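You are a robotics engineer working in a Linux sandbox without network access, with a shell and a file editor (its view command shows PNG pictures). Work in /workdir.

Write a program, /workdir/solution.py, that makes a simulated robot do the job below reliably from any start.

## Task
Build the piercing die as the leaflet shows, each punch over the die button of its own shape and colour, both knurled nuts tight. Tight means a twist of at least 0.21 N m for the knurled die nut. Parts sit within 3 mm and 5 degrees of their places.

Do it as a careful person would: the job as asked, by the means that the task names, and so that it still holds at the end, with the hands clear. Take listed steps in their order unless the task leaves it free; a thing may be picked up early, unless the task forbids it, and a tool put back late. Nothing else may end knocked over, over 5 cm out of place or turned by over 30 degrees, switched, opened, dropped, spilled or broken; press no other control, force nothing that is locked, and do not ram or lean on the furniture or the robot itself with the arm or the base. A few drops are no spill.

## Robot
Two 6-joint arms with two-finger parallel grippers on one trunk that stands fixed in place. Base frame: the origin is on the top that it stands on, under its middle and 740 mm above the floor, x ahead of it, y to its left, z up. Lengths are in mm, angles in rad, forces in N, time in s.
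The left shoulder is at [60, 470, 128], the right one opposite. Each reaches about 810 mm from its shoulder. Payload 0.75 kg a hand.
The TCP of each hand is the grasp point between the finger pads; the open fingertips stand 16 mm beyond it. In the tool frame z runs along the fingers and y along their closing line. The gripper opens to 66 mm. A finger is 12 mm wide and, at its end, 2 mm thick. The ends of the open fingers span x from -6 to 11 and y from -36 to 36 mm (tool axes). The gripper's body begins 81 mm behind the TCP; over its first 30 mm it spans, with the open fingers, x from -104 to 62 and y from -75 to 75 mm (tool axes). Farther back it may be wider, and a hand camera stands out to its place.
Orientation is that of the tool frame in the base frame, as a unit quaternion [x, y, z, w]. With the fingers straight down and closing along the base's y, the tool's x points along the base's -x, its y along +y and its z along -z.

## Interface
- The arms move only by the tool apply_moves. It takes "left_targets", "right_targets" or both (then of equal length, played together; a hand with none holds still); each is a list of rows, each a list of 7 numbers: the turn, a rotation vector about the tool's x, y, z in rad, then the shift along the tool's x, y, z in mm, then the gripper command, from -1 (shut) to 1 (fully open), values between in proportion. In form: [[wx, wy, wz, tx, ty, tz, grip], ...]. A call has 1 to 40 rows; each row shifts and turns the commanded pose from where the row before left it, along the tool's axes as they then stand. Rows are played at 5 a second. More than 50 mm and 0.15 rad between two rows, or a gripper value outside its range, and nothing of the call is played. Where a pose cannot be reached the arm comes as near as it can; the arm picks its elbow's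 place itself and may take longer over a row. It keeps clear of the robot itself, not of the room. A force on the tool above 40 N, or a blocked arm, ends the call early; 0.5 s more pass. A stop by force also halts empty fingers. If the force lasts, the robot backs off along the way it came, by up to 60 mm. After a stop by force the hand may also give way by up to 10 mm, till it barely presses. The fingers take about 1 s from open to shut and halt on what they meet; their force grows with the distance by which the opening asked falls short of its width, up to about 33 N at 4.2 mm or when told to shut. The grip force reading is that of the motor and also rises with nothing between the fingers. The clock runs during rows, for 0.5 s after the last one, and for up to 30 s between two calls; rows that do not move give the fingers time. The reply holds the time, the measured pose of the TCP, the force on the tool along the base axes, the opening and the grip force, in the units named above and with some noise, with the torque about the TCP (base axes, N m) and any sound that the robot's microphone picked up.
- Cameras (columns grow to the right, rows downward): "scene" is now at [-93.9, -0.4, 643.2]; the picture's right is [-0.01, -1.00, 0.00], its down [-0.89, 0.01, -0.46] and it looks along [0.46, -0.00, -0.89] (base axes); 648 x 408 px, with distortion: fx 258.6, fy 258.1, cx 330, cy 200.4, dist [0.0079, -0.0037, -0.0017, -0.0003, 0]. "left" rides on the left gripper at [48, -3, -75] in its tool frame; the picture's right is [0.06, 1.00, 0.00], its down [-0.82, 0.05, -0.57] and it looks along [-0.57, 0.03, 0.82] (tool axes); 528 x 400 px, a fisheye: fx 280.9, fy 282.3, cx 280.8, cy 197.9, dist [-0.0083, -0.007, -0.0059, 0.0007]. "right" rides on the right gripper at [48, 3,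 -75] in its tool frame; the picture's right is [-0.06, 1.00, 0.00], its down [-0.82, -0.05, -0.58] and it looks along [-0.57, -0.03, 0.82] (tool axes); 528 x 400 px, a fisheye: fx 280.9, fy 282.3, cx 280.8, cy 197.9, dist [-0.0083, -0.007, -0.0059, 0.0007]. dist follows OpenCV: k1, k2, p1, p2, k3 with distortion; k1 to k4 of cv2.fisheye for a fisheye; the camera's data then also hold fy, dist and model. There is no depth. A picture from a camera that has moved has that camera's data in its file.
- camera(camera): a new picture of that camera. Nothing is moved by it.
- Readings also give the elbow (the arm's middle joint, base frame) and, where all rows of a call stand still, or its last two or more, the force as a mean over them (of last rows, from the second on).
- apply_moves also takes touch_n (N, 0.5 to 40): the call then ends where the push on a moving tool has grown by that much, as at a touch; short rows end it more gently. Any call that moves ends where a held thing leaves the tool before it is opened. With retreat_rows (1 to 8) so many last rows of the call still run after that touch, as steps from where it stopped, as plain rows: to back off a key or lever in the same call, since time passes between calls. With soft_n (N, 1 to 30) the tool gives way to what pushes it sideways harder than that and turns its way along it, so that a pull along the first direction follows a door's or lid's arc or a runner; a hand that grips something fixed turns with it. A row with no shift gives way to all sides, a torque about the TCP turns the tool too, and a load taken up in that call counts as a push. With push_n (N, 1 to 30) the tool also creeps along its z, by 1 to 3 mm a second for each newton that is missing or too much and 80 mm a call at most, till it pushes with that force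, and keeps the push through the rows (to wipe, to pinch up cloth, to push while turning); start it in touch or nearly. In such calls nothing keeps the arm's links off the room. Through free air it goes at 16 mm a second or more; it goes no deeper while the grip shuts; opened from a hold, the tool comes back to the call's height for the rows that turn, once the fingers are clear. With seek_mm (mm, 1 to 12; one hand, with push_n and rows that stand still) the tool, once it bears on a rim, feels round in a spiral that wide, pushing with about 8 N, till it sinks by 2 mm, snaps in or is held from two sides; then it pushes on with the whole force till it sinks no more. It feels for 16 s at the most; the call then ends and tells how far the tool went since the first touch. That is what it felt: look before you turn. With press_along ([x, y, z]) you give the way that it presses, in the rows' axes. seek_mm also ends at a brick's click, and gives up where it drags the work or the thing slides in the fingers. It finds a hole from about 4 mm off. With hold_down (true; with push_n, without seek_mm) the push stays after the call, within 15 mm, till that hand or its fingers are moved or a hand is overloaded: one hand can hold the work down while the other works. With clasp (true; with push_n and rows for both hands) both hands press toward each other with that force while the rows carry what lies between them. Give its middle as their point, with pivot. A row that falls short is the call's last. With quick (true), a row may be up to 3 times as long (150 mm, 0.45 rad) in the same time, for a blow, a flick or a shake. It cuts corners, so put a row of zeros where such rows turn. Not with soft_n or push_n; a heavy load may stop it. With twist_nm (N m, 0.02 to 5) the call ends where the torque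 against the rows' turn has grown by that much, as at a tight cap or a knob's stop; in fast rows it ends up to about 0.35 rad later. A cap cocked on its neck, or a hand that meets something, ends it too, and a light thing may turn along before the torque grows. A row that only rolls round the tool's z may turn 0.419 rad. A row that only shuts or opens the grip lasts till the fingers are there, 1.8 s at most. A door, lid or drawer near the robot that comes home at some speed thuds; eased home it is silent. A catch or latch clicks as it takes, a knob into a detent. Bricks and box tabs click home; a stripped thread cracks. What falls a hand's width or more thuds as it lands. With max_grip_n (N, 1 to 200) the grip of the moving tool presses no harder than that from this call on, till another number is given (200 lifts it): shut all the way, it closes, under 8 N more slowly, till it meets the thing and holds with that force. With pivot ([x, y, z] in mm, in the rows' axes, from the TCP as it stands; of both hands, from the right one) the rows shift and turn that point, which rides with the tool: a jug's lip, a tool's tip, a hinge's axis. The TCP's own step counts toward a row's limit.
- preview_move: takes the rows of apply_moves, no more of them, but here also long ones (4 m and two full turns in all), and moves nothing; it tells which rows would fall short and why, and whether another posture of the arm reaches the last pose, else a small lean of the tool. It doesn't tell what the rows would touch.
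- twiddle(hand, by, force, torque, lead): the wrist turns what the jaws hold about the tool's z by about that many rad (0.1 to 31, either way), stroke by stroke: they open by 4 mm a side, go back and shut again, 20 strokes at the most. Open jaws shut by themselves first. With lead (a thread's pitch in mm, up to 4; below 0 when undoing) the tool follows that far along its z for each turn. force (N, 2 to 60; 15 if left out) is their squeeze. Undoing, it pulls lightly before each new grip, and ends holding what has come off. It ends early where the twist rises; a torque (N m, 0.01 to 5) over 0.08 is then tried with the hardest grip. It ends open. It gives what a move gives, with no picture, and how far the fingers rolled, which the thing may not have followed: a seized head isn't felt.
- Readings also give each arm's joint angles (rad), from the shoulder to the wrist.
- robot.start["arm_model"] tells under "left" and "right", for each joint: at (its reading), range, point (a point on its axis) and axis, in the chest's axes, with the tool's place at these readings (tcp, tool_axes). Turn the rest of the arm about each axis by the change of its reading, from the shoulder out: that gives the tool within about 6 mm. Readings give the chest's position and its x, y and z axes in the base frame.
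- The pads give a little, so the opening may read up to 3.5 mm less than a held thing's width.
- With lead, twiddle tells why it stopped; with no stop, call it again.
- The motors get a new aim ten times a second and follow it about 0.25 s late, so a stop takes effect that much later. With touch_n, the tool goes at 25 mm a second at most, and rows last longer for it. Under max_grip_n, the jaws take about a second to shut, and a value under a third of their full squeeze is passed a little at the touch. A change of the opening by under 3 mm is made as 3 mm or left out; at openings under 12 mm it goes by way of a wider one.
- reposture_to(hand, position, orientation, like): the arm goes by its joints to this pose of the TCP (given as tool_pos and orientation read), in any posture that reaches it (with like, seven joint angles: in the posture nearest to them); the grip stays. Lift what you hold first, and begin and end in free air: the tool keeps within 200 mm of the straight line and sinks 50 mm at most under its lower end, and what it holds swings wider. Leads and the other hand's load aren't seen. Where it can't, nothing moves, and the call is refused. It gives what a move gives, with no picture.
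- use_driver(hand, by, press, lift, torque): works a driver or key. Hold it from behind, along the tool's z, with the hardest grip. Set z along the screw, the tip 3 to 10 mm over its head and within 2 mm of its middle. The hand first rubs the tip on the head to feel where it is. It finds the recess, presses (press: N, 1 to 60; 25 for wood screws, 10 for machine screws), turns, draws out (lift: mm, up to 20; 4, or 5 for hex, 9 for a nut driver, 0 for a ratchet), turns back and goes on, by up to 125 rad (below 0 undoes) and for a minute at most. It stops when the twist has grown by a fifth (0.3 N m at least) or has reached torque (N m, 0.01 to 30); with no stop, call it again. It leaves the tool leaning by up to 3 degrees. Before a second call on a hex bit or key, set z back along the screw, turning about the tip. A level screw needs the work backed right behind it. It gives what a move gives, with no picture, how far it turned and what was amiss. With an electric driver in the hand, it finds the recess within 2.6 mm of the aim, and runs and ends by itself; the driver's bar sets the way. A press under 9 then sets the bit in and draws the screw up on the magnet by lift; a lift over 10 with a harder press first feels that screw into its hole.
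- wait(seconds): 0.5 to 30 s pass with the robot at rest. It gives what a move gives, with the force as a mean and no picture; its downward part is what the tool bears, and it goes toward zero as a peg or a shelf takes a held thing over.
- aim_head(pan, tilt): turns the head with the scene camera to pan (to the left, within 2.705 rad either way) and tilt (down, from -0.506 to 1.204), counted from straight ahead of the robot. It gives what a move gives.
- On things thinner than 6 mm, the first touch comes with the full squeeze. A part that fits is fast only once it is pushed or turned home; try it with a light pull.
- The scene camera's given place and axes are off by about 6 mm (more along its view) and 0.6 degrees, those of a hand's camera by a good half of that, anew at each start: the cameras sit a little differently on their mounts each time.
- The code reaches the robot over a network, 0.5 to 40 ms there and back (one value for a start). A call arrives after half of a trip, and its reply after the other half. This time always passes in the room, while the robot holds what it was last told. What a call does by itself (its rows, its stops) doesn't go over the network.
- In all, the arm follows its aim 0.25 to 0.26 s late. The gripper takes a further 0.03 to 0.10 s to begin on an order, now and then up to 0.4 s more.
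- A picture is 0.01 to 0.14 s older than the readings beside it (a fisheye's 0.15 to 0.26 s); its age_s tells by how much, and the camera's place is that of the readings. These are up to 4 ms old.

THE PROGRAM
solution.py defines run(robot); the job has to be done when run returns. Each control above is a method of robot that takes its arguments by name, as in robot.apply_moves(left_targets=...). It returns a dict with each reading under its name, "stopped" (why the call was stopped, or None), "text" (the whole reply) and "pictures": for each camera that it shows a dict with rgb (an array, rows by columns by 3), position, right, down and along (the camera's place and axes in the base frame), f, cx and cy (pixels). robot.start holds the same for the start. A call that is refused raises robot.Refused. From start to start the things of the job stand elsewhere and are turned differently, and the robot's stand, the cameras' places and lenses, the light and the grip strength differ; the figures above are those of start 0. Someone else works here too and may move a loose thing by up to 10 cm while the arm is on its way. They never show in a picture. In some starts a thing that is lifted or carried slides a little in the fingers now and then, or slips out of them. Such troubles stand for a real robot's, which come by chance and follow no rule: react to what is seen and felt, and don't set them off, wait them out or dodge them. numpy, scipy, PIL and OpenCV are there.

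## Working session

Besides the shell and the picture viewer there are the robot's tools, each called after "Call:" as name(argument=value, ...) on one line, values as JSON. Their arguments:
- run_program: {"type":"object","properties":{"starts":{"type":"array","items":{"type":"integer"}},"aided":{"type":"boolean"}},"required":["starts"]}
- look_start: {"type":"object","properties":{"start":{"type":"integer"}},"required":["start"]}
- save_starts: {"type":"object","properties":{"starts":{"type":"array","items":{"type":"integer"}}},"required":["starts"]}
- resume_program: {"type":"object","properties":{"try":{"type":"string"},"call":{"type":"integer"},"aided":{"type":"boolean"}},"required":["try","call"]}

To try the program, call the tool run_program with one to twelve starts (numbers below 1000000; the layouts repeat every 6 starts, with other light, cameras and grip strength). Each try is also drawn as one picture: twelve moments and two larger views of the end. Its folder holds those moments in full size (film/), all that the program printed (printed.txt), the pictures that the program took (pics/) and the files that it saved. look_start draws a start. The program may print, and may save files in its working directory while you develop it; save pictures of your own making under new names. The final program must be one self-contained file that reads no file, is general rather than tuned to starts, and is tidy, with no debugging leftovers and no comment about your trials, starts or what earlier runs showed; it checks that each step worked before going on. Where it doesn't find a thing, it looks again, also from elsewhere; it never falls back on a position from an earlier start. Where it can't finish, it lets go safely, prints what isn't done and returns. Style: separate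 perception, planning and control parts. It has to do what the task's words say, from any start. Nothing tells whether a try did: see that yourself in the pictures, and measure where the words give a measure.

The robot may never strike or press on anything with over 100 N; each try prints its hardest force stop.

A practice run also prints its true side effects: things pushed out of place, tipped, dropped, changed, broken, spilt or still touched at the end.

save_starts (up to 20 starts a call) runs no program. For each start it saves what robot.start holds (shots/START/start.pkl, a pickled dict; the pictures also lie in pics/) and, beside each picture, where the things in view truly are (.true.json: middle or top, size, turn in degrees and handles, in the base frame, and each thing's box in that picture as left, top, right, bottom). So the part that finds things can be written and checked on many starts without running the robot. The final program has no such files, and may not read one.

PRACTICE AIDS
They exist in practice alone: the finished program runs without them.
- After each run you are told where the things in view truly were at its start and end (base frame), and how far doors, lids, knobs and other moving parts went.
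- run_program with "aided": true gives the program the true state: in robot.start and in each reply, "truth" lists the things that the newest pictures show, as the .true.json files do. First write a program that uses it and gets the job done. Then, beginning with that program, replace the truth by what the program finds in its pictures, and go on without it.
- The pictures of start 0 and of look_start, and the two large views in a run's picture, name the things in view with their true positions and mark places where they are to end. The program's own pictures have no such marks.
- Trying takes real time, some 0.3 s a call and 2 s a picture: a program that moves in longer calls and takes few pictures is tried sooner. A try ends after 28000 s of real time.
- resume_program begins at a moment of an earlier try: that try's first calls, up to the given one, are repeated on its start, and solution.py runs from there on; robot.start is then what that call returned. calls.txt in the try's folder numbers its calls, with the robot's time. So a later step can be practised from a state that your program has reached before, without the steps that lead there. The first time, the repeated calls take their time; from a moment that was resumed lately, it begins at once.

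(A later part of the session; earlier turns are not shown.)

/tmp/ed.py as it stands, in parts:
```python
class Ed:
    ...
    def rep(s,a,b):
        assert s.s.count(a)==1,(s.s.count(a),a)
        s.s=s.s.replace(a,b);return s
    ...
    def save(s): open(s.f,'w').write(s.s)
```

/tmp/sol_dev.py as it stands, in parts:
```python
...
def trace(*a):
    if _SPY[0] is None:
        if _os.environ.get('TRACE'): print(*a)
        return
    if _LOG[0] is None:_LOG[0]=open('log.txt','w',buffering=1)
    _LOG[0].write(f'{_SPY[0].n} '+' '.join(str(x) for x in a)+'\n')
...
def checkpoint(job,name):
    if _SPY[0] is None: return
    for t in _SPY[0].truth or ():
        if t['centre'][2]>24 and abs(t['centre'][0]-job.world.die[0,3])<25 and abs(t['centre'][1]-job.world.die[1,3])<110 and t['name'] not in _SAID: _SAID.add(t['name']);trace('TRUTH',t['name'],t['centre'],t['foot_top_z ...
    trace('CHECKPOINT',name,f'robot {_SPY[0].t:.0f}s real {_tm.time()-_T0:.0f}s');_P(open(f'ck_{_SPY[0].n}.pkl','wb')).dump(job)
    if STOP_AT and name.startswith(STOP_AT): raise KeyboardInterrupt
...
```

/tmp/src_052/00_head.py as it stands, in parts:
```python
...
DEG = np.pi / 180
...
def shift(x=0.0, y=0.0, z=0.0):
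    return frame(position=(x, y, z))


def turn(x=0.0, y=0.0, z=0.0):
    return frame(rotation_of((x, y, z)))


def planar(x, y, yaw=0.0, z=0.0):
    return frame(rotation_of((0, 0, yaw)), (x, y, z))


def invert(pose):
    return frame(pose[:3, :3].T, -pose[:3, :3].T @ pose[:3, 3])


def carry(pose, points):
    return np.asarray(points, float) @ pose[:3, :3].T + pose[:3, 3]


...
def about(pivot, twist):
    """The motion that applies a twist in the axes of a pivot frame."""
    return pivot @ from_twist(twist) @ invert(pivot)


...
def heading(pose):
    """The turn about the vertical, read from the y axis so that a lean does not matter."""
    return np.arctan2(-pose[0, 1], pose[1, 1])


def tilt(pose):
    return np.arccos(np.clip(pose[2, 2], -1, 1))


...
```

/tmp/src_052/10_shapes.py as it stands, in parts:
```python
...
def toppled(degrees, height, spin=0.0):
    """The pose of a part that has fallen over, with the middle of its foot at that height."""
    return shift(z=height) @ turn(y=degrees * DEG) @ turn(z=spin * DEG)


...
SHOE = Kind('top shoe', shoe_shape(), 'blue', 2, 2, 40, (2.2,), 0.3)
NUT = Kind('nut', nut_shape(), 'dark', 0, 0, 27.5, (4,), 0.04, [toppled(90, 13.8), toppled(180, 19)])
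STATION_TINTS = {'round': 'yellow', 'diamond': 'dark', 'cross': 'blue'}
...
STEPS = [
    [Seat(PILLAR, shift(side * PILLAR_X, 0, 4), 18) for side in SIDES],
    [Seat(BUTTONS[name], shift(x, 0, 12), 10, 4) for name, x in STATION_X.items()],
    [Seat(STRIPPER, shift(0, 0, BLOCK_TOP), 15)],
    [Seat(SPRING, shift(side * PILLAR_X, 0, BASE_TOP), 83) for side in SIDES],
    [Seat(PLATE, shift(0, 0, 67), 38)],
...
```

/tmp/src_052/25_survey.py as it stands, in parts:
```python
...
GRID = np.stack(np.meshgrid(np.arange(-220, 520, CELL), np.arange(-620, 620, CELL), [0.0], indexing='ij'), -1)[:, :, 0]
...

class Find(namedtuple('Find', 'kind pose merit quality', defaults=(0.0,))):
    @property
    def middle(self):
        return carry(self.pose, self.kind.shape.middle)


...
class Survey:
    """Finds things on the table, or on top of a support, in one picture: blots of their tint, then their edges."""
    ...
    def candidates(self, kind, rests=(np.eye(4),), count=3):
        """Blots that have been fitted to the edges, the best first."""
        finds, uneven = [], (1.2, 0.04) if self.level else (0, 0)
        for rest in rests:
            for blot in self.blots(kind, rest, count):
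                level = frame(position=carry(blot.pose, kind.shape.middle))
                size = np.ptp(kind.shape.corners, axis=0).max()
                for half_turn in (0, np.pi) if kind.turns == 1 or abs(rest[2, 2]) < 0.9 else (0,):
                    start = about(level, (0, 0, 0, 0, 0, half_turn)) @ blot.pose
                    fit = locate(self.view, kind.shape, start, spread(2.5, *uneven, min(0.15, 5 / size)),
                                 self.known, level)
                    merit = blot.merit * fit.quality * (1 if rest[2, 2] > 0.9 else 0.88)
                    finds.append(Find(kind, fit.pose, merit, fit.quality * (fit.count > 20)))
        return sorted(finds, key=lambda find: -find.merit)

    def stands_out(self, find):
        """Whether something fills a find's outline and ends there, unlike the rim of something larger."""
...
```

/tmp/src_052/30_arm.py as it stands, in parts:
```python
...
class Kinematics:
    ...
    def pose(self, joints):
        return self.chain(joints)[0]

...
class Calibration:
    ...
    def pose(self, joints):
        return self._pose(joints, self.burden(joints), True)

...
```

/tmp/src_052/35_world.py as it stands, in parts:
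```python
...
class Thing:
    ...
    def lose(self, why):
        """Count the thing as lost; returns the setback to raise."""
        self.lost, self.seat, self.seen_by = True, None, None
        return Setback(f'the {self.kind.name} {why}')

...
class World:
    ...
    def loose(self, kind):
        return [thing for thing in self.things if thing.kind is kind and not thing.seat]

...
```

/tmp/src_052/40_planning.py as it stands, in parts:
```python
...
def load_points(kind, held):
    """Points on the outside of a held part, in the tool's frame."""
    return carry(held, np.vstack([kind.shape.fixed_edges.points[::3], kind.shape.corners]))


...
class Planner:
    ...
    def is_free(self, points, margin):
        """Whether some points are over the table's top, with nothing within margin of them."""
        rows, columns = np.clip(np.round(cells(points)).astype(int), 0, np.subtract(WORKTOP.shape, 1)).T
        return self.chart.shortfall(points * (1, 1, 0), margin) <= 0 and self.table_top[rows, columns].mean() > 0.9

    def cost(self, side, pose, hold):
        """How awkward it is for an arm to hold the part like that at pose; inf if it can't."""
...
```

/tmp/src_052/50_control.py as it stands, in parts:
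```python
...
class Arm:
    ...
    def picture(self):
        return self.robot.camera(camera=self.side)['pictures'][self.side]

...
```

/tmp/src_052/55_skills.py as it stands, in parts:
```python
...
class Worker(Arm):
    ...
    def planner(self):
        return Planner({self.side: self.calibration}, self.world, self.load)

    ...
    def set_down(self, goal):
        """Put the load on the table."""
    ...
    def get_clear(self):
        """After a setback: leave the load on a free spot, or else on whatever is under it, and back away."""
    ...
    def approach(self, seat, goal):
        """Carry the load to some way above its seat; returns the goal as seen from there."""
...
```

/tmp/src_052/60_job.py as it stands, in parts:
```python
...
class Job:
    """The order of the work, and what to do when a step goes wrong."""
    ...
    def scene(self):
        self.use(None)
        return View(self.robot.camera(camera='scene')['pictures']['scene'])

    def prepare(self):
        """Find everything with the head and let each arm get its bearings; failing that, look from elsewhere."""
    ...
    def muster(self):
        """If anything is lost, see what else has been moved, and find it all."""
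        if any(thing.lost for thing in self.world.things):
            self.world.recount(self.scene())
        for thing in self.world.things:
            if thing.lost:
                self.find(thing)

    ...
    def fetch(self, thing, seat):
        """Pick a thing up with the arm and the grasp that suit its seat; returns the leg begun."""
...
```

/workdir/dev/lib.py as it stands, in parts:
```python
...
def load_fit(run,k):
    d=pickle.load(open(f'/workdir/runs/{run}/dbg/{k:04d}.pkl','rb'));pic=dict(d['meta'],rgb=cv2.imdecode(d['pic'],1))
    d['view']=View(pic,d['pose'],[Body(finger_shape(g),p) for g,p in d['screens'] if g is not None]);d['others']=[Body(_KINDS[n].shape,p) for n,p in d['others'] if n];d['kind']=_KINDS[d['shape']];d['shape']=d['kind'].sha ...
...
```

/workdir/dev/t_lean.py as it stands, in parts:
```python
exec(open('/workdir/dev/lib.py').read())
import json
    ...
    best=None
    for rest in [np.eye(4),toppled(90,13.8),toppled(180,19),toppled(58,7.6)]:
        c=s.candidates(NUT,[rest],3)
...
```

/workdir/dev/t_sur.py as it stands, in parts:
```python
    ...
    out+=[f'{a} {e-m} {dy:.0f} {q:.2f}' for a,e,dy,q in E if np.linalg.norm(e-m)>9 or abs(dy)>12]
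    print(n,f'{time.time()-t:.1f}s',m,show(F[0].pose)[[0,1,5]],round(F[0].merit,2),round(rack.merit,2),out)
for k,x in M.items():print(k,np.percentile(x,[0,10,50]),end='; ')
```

View /tmp/lean.png

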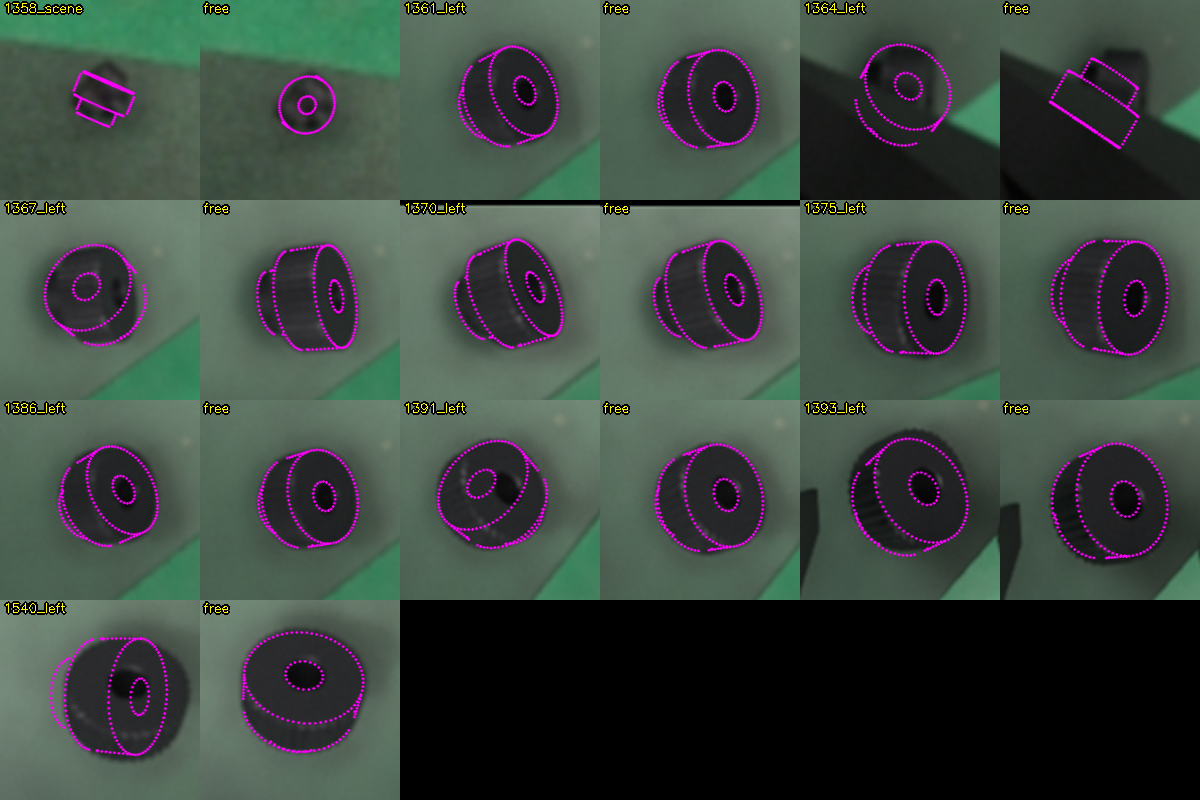

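```bash
cd /workdir/dev && python3 - <<'E'
from ed import Ed
Ed('10_shapes.py').rep("""(4,), 0.04, [toppled(90, 13.8), toppled(180, 19)])""","""(4,), 0.04, [toppled(90, 13.8), toppled(180, 19), toppled(52, 7)])""").save()
Ed('25_survey.py').rep("""                for half_turn in (0, np.pi) if kind.turns == 1 or abs(rest[2, 2]) < 0.9 else (0,):
                    start = about(level, (0, 0, 0, 0, 0, half_turn)) @ blot.pose
""","""                for yaw in blind_turns(kind, rest):
                    start = about(level, (0, 0, 0, 0, 0, yaw)) @ blot.pose
""").rep("""class Find(namedtuple""",'''def blind_turns(kind, rest):
    """The turns on the table that matter for a part resting like that, yet hardly show in its footprint."""
    if abs(rest[2, 2]) > 0.9:
        count = 2 if kind.turns == 1 else 1
    else:
        count = 12 if kind.shape.height < kind.width else 2
    return np.arange(count) * 2 * np.pi / count


class Find(namedtuple''').save()
E
cd /workdir; sed -i 's/toppled(58,7.6)/toppled(52,7)/' dev/t_lean.py; time python3 dev/t_lean.py | grep -v free; cat dev/t_search2.py; grep -l "search nut" runs/0[23]*/log.txt | tr '\n' ' '; ls runs/039_start36 runs/039_start36/dbg | head -40 | tr '\n' ' '; nproc
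```

```text
1358_scene | t0 [338. 205.  10.] az-164 m0.51 q0.72 so1 | t90 [341. 203.  14.] az55 m0.44 q0.72 so1 | t180 [348. 210.   9.] az40 m0.50 q0.80 so1 | t52 [343. 210.  13.] az-118 m0.40 q0.75 so1
1361_left | t0 [337. 198.  10.] az-146 m0.42 q0.46 so1 | t90 [335. 196.  14.] az56 m0.29 q0.37 so1 | t180 [339. 197.  10.] az32 m0.29 q0.37 so1 | t52 [336. 196.  13.] az69 m0.50 q0.66 so1
1364_left | t0 [341. 191.  10.] az-140 m0.13 q0.32 so0 | t90 [338. 192.  14.] az-37 m0.12 q0.36 so1 | t180 [338. 191.  10.] az17 m0.11 q0.32 so1 | t52 [339. 189.  13.] az74 m0.12 q0.42 so0
1367_left | t0 [335. 197.   9.] az-143 m0.38 q0.42 so1 | t90 [338. 196.  14.] az53 m0.31 q0.40 so1 | t180 [341. 197.  10.] az-37 m0.29 q0.37 so1 | t52 [338. 196.  13.] az74 m0.47 q0.65 so1
1370_left | t0 [336. 199.   9.] az-9 m0.44 q0.50 so1 | t90 [333. 202.  14.] az-31 m0.32 q0.42 so1 | t180 [339. 199.  10.] az-112 m0.44 q0.56 so1 | t52 [337. 198.  13.] az69 m0.52 q0.70 so1
1375_left | t0 [335. 198.  10.] az-98 m0.36 q0.38 so1 | t90 [339. 204.  14.] az-124 m0.30 q0.37 so1 | t180 [336. 197.   9.] az-78 m0.22 q0.27 so1 | t52 [334. 197.  13.] az68 m0.45 q0.59 so1
1386_left | t0 [336. 198.  10.] az-137 m0.43 q0.47 so1 | t90 [339. 201.  14.] az59 m0.30 q0.38 so1 | t180 [337. 195.  10.] az-3 m0.29 q0.36 so1 | t52 [335. 196.  13.] az69 m0.51 q0.68 so1
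1391_left | t0 [336. 200.   9.] az-21 m0.32 q0.34 so1 | t90 [339. 203.  14.] az51 m0.29 q0.36 so0 | t180 [337. 199.   9.] az-175 m0.23 q0.28 so1 | t52 [336. 197.  13.] az78 m0.46 q0.59 so1
1393_left | t0 [346. 194.   9.] az36 m0.06 q0.15 so0 | t90 [340. 202.  14.] az51 m0.11 q0.29 so0 | t180 [338. 194.   9.] az128 m0.09 q0.25 so0 | t52 [333. 198.  13.] az64 m0.15 q0.42 so0
1540_left | t0 [338. 204.   9.] az-167 m0.32 q0.34 so1 | t90 [335. 197.  14.] az78 m0.24 q0.29 so1 | t180 [335. 199.   9.] az-98 m0.24 q0.28 so1 | t52 [335. 198.  13.] az65 m0.44 q0.56 so1
import sys;sys.path.insert(0,'/workdir/dev')
from t_cands import *
for run in sys.argv[1:]:
    st=pickle.load(open(f'/workdir/shots/{run.split("start")[1]}/start.pkl','rb'));G=World([Kinematics(st,s).shoulder for s in('left','right')]);G.survey(View(st['pictures']['scene']));out=[]
    for k,W,t,view,true in cases(run):
        W.ground=G.ground;fs=W.search(view,t,False);ok=[any(np.linalg.norm((f.middle-p)[:2])<15 and abs(f.middle[2]-p[2])<8 for p in true) for f in fs]
        tag=f"{k}{'s' if view.image.shape[1]>600 else 'h'}:"
        if not fs: out.append(tag+'-')
        else:
            acc=fs[0].quality>SURE_FIT and fs[0].merit>0.15
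            out.append(tag+('T' if ok[0] and acc else 't' if ok[0] else (f'F{fs[0].middle.round().astype(int)}{t.kind.name[-6:]}' if acc else 'f')+(f'#{ok.index(True)}' if any(ok) else '')))
    print(run,*out,flush=True)
runs/021_start11/log.txt runs/024_start13/log.txt runs/024_start15/log.txt runs/028_start31/log.txt runs/038_start1031/log.txt runs/038_start1060/log.txt runs/039_start36: calls.txt ck_1048.pkl ck_1128.pkl ck_1138.pkl ck_1213.pkl ck_1259.pkl ck_1308.pkl ck_1500.pkl ck_176.pkl ck_1765.pkl ck_1862.pkl ck_1903.pkl ck_290.pkl ck_375.pkl ck_451.pkl ck_475.pkl ck_61.pkl ck_614.pkl ck_684.pkl ck_757.pkl ck_835.pkl ck_898.pkl ck_969.pkl dbg film film.png log.txt pics printed.txt solution.py  runs/039_start36/dbg: 0001.pkl 0002.pkl 0003.pkl 0004.pkl 0005.pkl 0006.pkl 0007.pkl 2
real	0m29.542s
user	0m32.477s
sys	0m0.547s
```

```bash
cd /workdir && cat > dev/t_lean2.py <<'E'
exec(open('/workdir/dev/lib.py').read())
import re
part=int(sys.argv[1])
cases=[]
for log in sorted(_g.glob('/workdir/runs/0[23]*/log.txt')):
    run=log.split('/')[-2]
    if run<'021': continue
    prev=''
    for l in open(log):
        m=re.match(r'\d+ fit#(\d+) (search nut|search \w+ button|nut) ',l)
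        if m and (m[2]!='nut' or (' leg ' in prev and run>='038')): cases.append((run,int(m[1]),m[2]))
        prev=l
for run,k,tag in cases[part::2]:
    try: d=load_fit(run,k)
    except Exception as e: continue
    v=d['view'];kind=d['kind']
    if v.image.shape[1]>600 or d['q']<0.5: continue
    mid=carry(d['fit'],kind.shape.middle)
    if mid[2]>16: continue
    s=Survey(v,d['others'],np.linalg.norm(GRID[...,:2]-mid[:2],axis=2)<35)
    row=[];t=time.time()
    for rest in [np.eye(4),*kind.falls]:
        c=[f for f in s.candidates(kind,[rest],3)[:4] if s.stands_out(f)]
        row.append((c[0].merit,c[0].quality) if c else (0,0))
    w=int(np.argmax([r[0] for r in row]))
    print(run[:3]+run[9:],k,tag.replace('search','s'),f'was t{tilt(d["fit"])/DEG:.0f}','WIN',w,*(f'{m:.2f}/{q:.2f}' for m,q in row),f'{time.time()-t:.1f}s',flush=True)
E
(OMP_NUM_THREADS=1 python3 dev/t_lean2.py 0 > /tmp/l0.txt & OMP_NUM_THREADS=1 python3 dev/t_lean2.py 1 > /tmp/l1.txt; wait); sort /tmp/l0.txt /tmp/l1.txt
```

```text
02111 215 s nut was t0 WIN 0 0.37/0.77 0.19/0.48 0.26/0.63 0.20/0.53 2.2s
02111 217 s nut was t0 WIN 0 0.41/0.77 0.20/0.46 0.26/0.56 0.21/0.52 2.1s
02111 219 s nut was t0 WIN 0 0.38/0.77 0.19/0.45 0.23/0.52 0.21/0.53 2.0s
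02111 221 s nut was t0 WIN 0 0.40/0.79 0.20/0.47 0.29/0.64 0.21/0.52 2.0s
02111 223 s nut was t0 WIN 0 0.37/0.77 0.19/0.45 0.26/0.60 0.19/0.51 1.9s
02111 225 s nut was t0 WIN 0 0.36/0.78 0.19/0.47 0.22/0.54 0.19/0.52 2.0s
02413 107 s round button was t0 WIN 0 0.57/0.81 0.39/0.63 1.2s
02413 114 s diamond button was t0 WIN 0 0.36/0.71 0.26/0.53 1.2s
02413 122 s cross button was t0 WIN 0 0.65/0.73 0.53/0.67 1.2s
02413 129 s nut was t0 WIN 0 0.79/0.86 0.36/0.47 0.53/0.65 0.42/0.58 1.8s
02413 136 s nut was t0 WIN 0 0.79/0.86 0.36/0.46 0.52/0.65 0.42/0.58 1.7s
02415 105 s cross button was t0 WIN 0 0.67/0.75 0.57/0.72 1.2s
02415 112 s nut was t0 WIN 0 0.43/0.78 0.23/0.48 0.36/0.73 0.23/0.52 2.0s
02415 91 s round button was t0 WIN 0 0.44/0.78 0.36/0.68 1.2s
02415 98 s diamond button was t0 WIN 0 0.43/0.79 0.34/0.66 1.2s
02619 49 s round button was t0 WIN 0 0.50/0.72 0.43/0.71 1.3s
02619 76 s cross button was t90 WIN 1 0.49/0.55 0.77/0.92 1.1s
02621 49 s round button was t0 WIN 0 0.52/0.83 0.36/0.65 1.2s
02621 67 s diamond button was t0 WIN 0 0.40/0.83 0.27/0.63 1.2s
02621 83 s cross button was t0 WIN 0 0.65/0.69 0.53/0.64 1.2s
02721 43 s cross button was t0 WIN 0 0.71/0.76 0.53/0.64 1.2s
02722 334 s cross button was t0 WIN 0 0.61/0.67 0.54/0.68 1.3s
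02832 64 s diamond button was t0 WIN 0 0.33/0.79 0.26/0.65 1.2s
02832 82 s cross button was t0 WIN 0 0.52/0.69 0.42/0.65 1.1s
02929 61 s round button was t0 WIN 0 0.55/0.78 0.44/0.73 1.1s
0381004 374 nut was t0 WIN 0 0.57/0.84 0.23/0.39 0.22/0.37 0.28/0.51 2.7s
0381004 384 nut was t0 WIN 0 0.45/0.85 0.19/0.43 0.32/0.69 0.22/0.52 2.5s
0381004 385 nut was t0 WIN 0 0.35/0.77 0.18/0.47 0.21/0.52 0.19/0.53 2.4s
0381031 208 nut was t0 WIN 0 0.58/0.87 0.21/0.38 0.27/0.45 0.26/0.50 2.7s
0381031 212 s nut was t0 WIN 0 0.43/0.79 0.21/0.44 0.34/0.72 0.22/0.52 2.1s
0381031 213 nut was t0 WIN 0 0.42/0.81 0.19/0.44 0.22/0.49 0.20/0.52 2.8s
0381031 223 nut was t0 WIN 0 0.47/0.80 0.20/0.40 0.37/0.72 0.23/0.47 2.4s
0381031 228 nut was t0 WIN 0 0.39/0.78 0.17/0.40 0.19/0.42 0.20/0.48 3.1s
0381057 191 nut was t0 WIN 0 0.58/0.80 0.27/0.45 0.37/0.58 0.31/0.53 2.5s
0381057 201 nut was t0 WIN 0 0.58/0.81 0.26/0.43 0.32/0.50 0.32/0.53 2.6s
0381060 364 nut was t0 WIN 0 0.51/0.84 0.21/0.43 0.28/0.53 0.26/0.54 2.9s
0381060 377 s nut was t0 WIN 0 0.39/0.88 0.20/0.49 0.26/0.67 0.22/0.60 2.2s
0381060 378 nut was t0 WIN 0 0.46/0.76 0.21/0.42 0.22/0.43 0.22/0.49 3.3s
0381060 383 nut was t0 WIN 0 0.59/0.85 0.23/0.40 0.30/0.49 0.27/0.49 3.0s
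0382001 389 nut was t0 WIN 0 0.49/0.88 0.20/0.43 0.23/0.47 0.25/0.54 2.7s
0382001 399 nut was t0 WIN 0 0.60/0.87 0.24/0.42 0.27/0.45 0.29/0.52 2.9s
0382001 67 s cross button was t0 WIN 0 0.53/0.75 0.44/0.68 1.3s
0382016 208 nut was t0 WIN 0 0.64/0.79 0.23/0.34 0.32/0.44 0.30/0.47 2.6s
0382016 218 nut was t0 WIN 0 0.60/0.78 0.22/0.35 0.32/0.48 0.28/0.48 2.3s
03936 216 nut was t0 WIN 0 0.56/0.82 0.25/0.44 0.30/0.50 0.29/0.56 2.5s
03936 226 nut was t0 WIN 0 0.67/0.83 0.30/0.45 0.35/0.50 0.35/0.57 2.5s
03936 76 s cross button was t0 WIN 0 0.65/0.73 0.55/0.70 1.2s
03937 205 nut was t0 WIN 0 0.59/0.77 0.24/0.38 0.30/0.44 0.30/0.51 2.8s
03937 206 nut was t0 WIN 0 0.57/0.76 0.24/0.39 0.30/0.45 0.28/0.48 2.9s
03937 216 nut was t0 WIN 0 0.58/0.79 0.24/0.40 0.29/0.46 0.28/0.49 2.9s
03937 217 nut was t0 WIN 0 0.55/0.76 0.23/0.40 0.29/0.46 0.29/0.51 2.9s
03938 208 nut was t0 WIN 0 0.66/0.82 0.29/0.41 0.33/0.47 0.34/0.51 2.4s
03938 218 nut was t0 WIN 0 0.35/0.76 0.17/0.44 0.22/0.55 0.17/0.47 2.6s
03939 203 nut was t0 WIN 0 0.52/0.85 0.20/0.40 0.25/0.47 0.24/0.51 2.4s
03939 213 nut was t0 WIN 0 0.47/0.84 0.18/0.40 0.28/0.56 0.23/0.51 3.0s
03940 200 nut was t0 WIN 0 0.56/0.74 0.23/0.37 0.29/0.44 0.26/0.46 2.8s
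03940 210 nut was t0 WIN 0 0.46/0.64 0.20/0.33 0.31/0.48 0.26/0.44 2.9s
03940 215 nut was t0 WIN 0 0.39/0.78 0.19/0.45 0.24/0.53 0.21/0.53 2.9s
03941 211 nut was t0 WIN 0 0.67/0.88 0.25/0.38 0.32/0.47 0.30/0.49 2.8s
03941 221 nut was t0 WIN 0 0.47/0.75 0.21/0.39 0.32/0.59 0.23/0.44 2.4s
03941 226 nut was t0 WIN 0 0.39/0.79 0.17/0.40 0.24/0.55 0.21/0.50 3.0s
03942 205 nut was t0 WIN 0 0.69/0.78 0.24/0.32 0.34/0.43 0.31/0.46 2.2s
03942 215 nut was t0 WIN 0 0.60/0.75 0.22/0.34 0.31/0.44 0.28/0.44 2.3s
03943 196 nut was t0 WIN 0 0.73/0.81 0.28/0.38 0.36/0.45 0.36/0.51 2.4s
03943 197 nut was t0 WIN 0 0.58/0.82 0.22/0.39 0.27/0.44 0.28/0.51 2.4s
03943 207 nut was t0 WIN 0 0.49/0.77 0.19/0.37 0.26/0.46 0.24/0.49 2.4s
03944 224 nut was t0 WIN 0 0.42/0.78 0.17/0.38 0.26/0.54 0.20/0.45 2.5s
03944 234 nut was t0 WIN 0 0.68/0.75 0.29/0.35 0.39/0.49 0.32/0.42 2.5s
03944 239 nut was t0 WIN 0 0.40/0.77 0.22/0.51 0.26/0.56 0.24/0.58 3.1s
03945 192 nut was t0 WIN 0 0.54/0.85 0.20/0.39 0.23/0.42 0.24/0.49 2.6s
03945 202 nut was t0 WIN 0 0.48/0.82 0.19/0.38 0.22/0.42 0.23/0.50 3.1s
03946 202 nut was t0 WIN 0 0.54/0.85 0.20/0.37 0.24/0.43 0.27/0.51 2.5s
03946 212 nut was t0 WIN 0 0.52/0.79 0.23/0.44 0.26/0.44 0.22/0.47 2.9s
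03946 217 nut was t0 WIN 0 0.49/0.71 0.20/0.33 0.30/0.50 0.23/0.42 2.8s
03947 199 nut was t0 WIN 0 0.55/0.84 0.23/0.42 0.27/0.47 0.26/0.51 2.6s
03947 209 nut was t0 WIN 0 0.45/0.81 0.21/0.44 0.34/0.70 0.22/0.49 2.2s
03947 214 nut was t0 WIN 0 0.34/0.76 0.17/0.45 0.18/0.44 0.18/0.51 3.0s
```

```bash
cd /workdir/dev && python3 - <<'E'
from ed import Ed
Ed('25_survey.py').rep("count = 12 if kind.shape.height < kind.width else 2","count = 12 if kind is NUT else 2").save()
E
cat > x_lean.py <<'E'
_RNG=np.random.default_rng(int.from_bytes(_os.urandom(2),'big'))
def _true(tag,a=None):
    if a: a.picture()
    trace('TRUE',tag,[(x['centre'],x['yaw'],x['tilt']) for x in _SPY[0].truth or () if 'nut' in x['name']])
def _get(job,t,seat):
    for attempt in range(5):
        try:
            job.muster()
            for _ in range(4):
                trace('HAVE',t.middle.round(),round(tilt(t.pose)/DEG),round(np.degrees(np.arctan2(t.pose[1,2],t.pose[0,2]))))
                leg=job.fetch(t,seat);a=job.arms[leg.side]
                _true('held',a)
                if leg.final:
                    a.approach(seat,leg.goal);_true('OVER SEAT',a);trace('believed tilt',round(tilt(t.pose)/DEG,1),'setbacks',attempt);return a
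                a.set_down(leg.goal);_true('relayed',a)
        except Setback as s:
            trace('SETBACK',s);job.get_clear()
    raise KeyboardInterrupt
def _run(robot):
    job=Job(robot);job.prepare();W=job.world
    t=W.loose(NUT)[0];seat=STEPS[-1][int(_RNG.integers(2))]
    a=_get(job,t,seat)
    for trial in range(3):
        p=a.planner();hold=invert(a.held);rest=NUT.falls[2]
        for _ in range(3000):
            spot=planar(_RNG.uniform(60,400),_RNG.uniform(-280,280),_RNG.uniform(0,6.3))@shift(z=7)@turn(y=50*DEG)@turn(z=heading(hold)+np.pi*_RNG.integers(2))
            if p.is_free(load_points(NUT,spot),14) and np.isfinite(p.cost(a.side,shift(z=4)@spot,hold)):
                try: a.set_down(spot);break
                except Setback as s:
                    trace('lay',s)
                    if not a.load: break
        t.lose('x');t.pose=shift(*t.middle[:2],80)
        job.scene();_true('LAID');checkpoint(job,'laid')
        a=_get(job,t,seat)
E
cd /workdir && python3 dev/build.py dev extra=dev/x_lean.py
```

```text
(no output)
```

Call:
run_program(starts=[61,62,63,64], aided=true)

```text
start 61: the program ran to its end; ended at 238 s after 186 calls; force stops 0; side effects: pd nut is still touched; pd nut was dropped, not set down; picture: runs/053_start61/film.png
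truly, at the start (base frame, mm): die pillar middle [70.0, -305.0, 56.0], turned 90.0 degrees; die pillar middle [70.0, -267.0, 56.0], turned 90.0 degrees; round die button middle [179.0, -224.0, 10.0], turned 52.0 degrees; diamond die button middle [145.0, -102.0, 10.0], turned 89.0 degrees; cross die button middle [160.0, -306.0, 10.0], turned 62.0 degrees; bronze stripper middle [275.0, -155.0, 5.0], turned 86.0 degrees; pillar spring middle [163.0, -159.0, 23.0], turned 69.0 degrees; pillar spring middle [249.0, 83.0, 23.0], turned 55.0 degrees; punch plate middle [167.0, 314.0, 23.0], turned 89.0 degrees; round piercing punch middle [70.0, -185.0, 30.0], turned 90.0 degrees; diamond piercing punch middle [70.0, -143.0, 30.0], turned 90.0 degrees; cross piercing punch middle [70.0, -227.0, 30.0], turned 90.0 degrees; top shoe middle [70.0, 223.0, 17.0], turned 67.0 degrees; knurled die nut middle [262.0, 244.0, 10.0], turned -105.0 degrees; knurled die nut middle [332.0, 199.0, 10.0], turned -89.0 degrees
truly, at the end (base frame, mm): die pillar middle [70.0, -305.0, 56.0], turned 90.0 degrees; die pillar middle [70.0, -267.0, 56.0], turned 90.0 degrees; round die button middle [179.0, -224.0, 10.0], turned 52.0 degrees; diamond die button middle [145.0, -102.0, 10.0], turned 89.0 degrees; cross die button middle [160.0, -306.0, 10.0], turned 62.0 degrees; bronze stripper middle [275.0, -155.0, 5.0], turned 86.0 degrees; pillar spring middle [163.0, -159.0, 23.0], turned 69.0 degrees; pillar spring middle [249.0, 83.0, 23.0], turned 55.0 degrees; punch plate middle [167.0, 314.0, 23.0], turned 89.0 degrees; round piercing punch middle [70.0, -185.0, 30.0], turned 90.0 degrees; diamond piercing punch middle [70.0, -143.0, 30.0], turned 90.0 degrees; cross piercing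 punch middle [70.0, -227.0, 30.0], turned 90.0 degrees; top shoe middle [70.0, 223.0, 17.0], turned 67.0 degrees; knurled die nut middle [262.0, 244.0, 10.0], turned -105.0 degrees; knurled die nut middle [141.0, -6.0, 143.0], turned -89.0 degrees; leaflet middle [-172.0, -22.0, 133.0], turned 86.0 degrees
END 186 241s

start 62: the program ran to its end; ended at 546 s after 399 calls; force stops 0; side effects: pd nut is still touched; pd nut was dropped, not set down; picture: runs/053_start62/film.png
truly, at the start (base frame, mm): die pillar middle [230.0, 355.0, 56.0], turned -90.0 degrees; die pillar middle [230.0, 317.0, 56.0], turned -90.0 degrees; round die button middle [163.0, 139.0, 10.0], turned -96.0 degrees; diamond die button middle [177.0, 193.0, 10.0], turned -79.0 degrees; cross die button middle [18.0, 322.0, 10.0], turned -57.0 degrees; bronze stripper middle [75.0, 268.0, 5.0], turned -95.0 degrees; pillar spring middle [69.0, 114.0, 23.0], turned -97.0 degrees; pillar spring middle [18.0, 115.0, 23.0], turned -87.0 degrees; punch plate middle [126.0, -244.0, 23.0], turned -78.0 degrees; round piercing punch middle [230.0, 235.0, 30.0], turned -90.0 degrees; diamond piercing punch middle [230.0, 193.0, 30.0], turned -90.0 degrees; cross piercing punch middle [230.0, 277.0, 30.0], turned -90.0 degrees; top shoe middle [277.0, -192.0, 17.0], turned -112.0 degrees; knurled die nut middle [-20.0, -106.0, 10.0], turned 52.0 degrees; knurled die nut middle [48.0, -305.0, 10.0], turned 84.0 degrees; screw carton middle [545.0, 460.0, 30.0], turned -85.0 degrees
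truly, at the end (base frame, mm): die pillar middle [230.0, 355.0, 56.0], turned -90.0 degrees; die pillar middle [230.0, 317.0, 56.0], turned -90.0 degrees; round die button middle [163.0, 139.0, 10.0], turned -96.0 degrees; diamond die button middle [177.0, 193.0, 10.0], turned -79.0 degrees; cross die button middle [18.0, 322.0, 10.0], turned -57.0 degrees; bronze stripper middle [75.0, 268.0, 5.0], turned -95.0 degrees; pillar spring middle [69.0, 114.0, 23.0], turned -97.0 degrees; pillar spring middle [18.0, 115.0, 23.0], turned -87.0 degrees; punch plate middle [126.0, -244.0, 23.0], turned -78.0 degrees; round piercing punch middle [230.0, 235.0, 30.0], turned -90.0 degrees; diamond piercing punch middle [230.0, 193.0, 30.0], turned -90.0 degrees; cross piercing punch middle [230.0, 277.0, 30.0], turned -90.0 degrees; top shoe middle [277.0, -192.0, 17.0], turned -112.0 degrees; knurled die nut middle [-20.0, -106.0, 10.0], turned 52.0 degrees; knurled die nut middle [162.0, 58.0, 142.0], turned 99.0 degrees; leaflet middle [485.0, 66.0, 133.0], turned -96.0 degrees
END 399 487s

start 63: the program ran to its end; ended at 1487 s after 680 calls; force stops 0; side effects: pd nut on the floor; picture: runs/053_start63/film.png
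truly, at the start (base frame, mm): die pillar middle [230.0, 355.0, 56.0], turned -90.0 degrees; die pillar middle [230.0, 317.0, 56.0], turned -90.0 degrees; round die button middle [58.0, 159.0, 10.0], turned -92.0 degrees; diamond die button middle [170.0, 209.0, 10.0], turned -110.0 degrees; cross die button middle [183.0, 268.0, 10.0], turned -85.0 degrees; bronze stripper middle [-21.0, 260.0, 5.0], turned -89.0 degrees; pillar spring middle [104.0, 166.0, 23.0], turned -75.0 degrees; pillar spring middle [71.0, 78.0, 23.0], turned -91.0 degrees; punch plate middle [147.0, -282.0, 23.0], turned -89.0 degrees; round piercing punch middle [230.0, 235.0, 30.0], turned -90.0 degrees; diamond piercing punch middle [230.0, 193.0, 30.0], turned -90.0 degrees; cross piercing punch middle [230.0, 277.0, 30.0], turned -90.0 degrees; top shoe middle [277.0, -211.0, 17.0], turned -76.0 degrees; knurled die nut middle [45.0, -101.0, 10.0], turned 76.0 degrees; knurled die nut middle [62.0, -266.0, 10.0], turned 110.0 degrees; screw carton middle [545.0, 460.0, 30.0], turned -85.0 degrees
truly, at the end (base frame, mm): die pillar middle [230.0, 355.0, 56.0], turned -90.0 degrees; die pillar middle [230.0, 317.0, 56.0], turned -90.0 degrees; round die button middle [58.0, 159.0, 10.0], turned -92.0 degrees; diamond die button middle [170.0, 209.0, 10.0], turned -110.0 degrees; cross die button middle [183.0, 268.0, 10.0], turned -85.0 degrees; bronze stripper middle [-21.0, 260.0, 5.0], turned -89.0 degrees; pillar spring middle [104.0, 166.0, 23.0], turned -75.0 degrees; pillar spring middle [71.0, 78.0, 23.0], turned -91.0 degrees; punch plate middle [147.0, -282.0, 23.0], turned -89.0 degrees; round piercing punch middle [230.0, 235.0, 30.0], turned -90.0 degrees; diamond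 piercing punch middle [230.0, 193.0, 30.0], turned -90.0 degrees; cross piercing punch middle [230.0, 277.0, 30.0], turned -90.0 degrees; top shoe middle [277.0, -211.0, 17.0], turned -76.0 degrees; knurled die nut middle [62.0, -266.0, 10.0], turned 110.0 degrees; screw carton middle [545.0, 460.0, 30.0], turned -85.0 degrees; leaflet middle [474.0, 19.0, 133.0], turned -86.0 degrees
END 680 1419s

start 64: the program ran to its end; ended at 897 s after 604 calls; force stops 0; side effects: pd nut is still touched; pd nut was dropped, not set down; picture: runs/053_start64/film.png
truly, at the start (base frame, mm): die pillar middle [230.0, 405.0, 56.0], turned -90.0 degrees; die pillar middle [230.0, 367.0, 56.0], turned -90.0 degrees; round die button middle [176.0, 248.0, 10.0], turned -72.0 degrees; diamond die button middle [164.0, 198.0, 10.0], turned -67.0 degrees; cross die button middle [145.0, 313.0, 10.0], turned -93.0 degrees; bronze stripper middle [29.0, 299.0, 5.0], turned -118.0 degrees; pillar spring middle [51.0, 151.0, 23.0], turned -59.0 degrees; pillar spring middle [-8.0, 120.0, 23.0], turned -60.0 degrees; punch plate middle [113.0, -222.0, 23.0], turned -80.0 degrees; round piercing punch middle [230.0, 285.0, 30.0], turned -90.0 degrees; diamond piercing punch middle [230.0, 243.0, 30.0], turned -90.0 degrees; cross piercing punch middle [230.0, 327.0, 30.0], turned -90.0 degrees; top shoe middle [229.0, -262.0, 17.0], turned -80.0 degrees; knurled die nut middle [-7.0, -90.0, 10.0], turned 103.0 degrees; knurled die nut middle [-26.0, -172.0, 10.0], turned 68.0 degrees; leaflet middle [461.0, 158.0, 133.0], turned -100.0 degrees
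truly, at the end (base frame, mm): die pillar middle [230.0, 405.0, 56.0], turned -90.0 degrees; die pillar middle [230.0, 367.0, 56.0], turned -90.0 degrees; round die button middle [176.0, 248.0, 10.0], turned -72.0 degrees; diamond die button middle [164.0, 198.0, 10.0], turned -67.0 degrees; cross die button middle [145.0, 313.0, 10.0], turned -93.0 degrees; bronze stripper middle [29.0, 299.0, 5.0], turned -118.0 degrees; pillar spring middle [51.0, 151.0, 23.0], turned -59.0 degrees; pillar spring middle [-8.0, 120.0, 23.0], turned -60.0 degrees; punch plate middle [113.0, -222.0, 23.0], turned -80.0 degrees; round piercing punch middle [230.0, 285.0, 30.0], turned -90.0 degrees; diamond piercing punch middle [230.0, 243.0, 30.0], turned -90.0 degrees; cross piercing punch middle [230.0, 327.0, 30.0], turned -90.0 degrees; top shoe middle [229.0, -262.0, 17.0], turned -80.0 degrees; knurled die nut middle [160.0, 108.0, 142.0], turned -22.0 degrees; knurled die nut middle [-26.0, -172.0, 10.0], turned 68.0 degrees; leaflet middle [461.0, 157.0, 133.0], turned -100.0 degrees
END 604 874s
```

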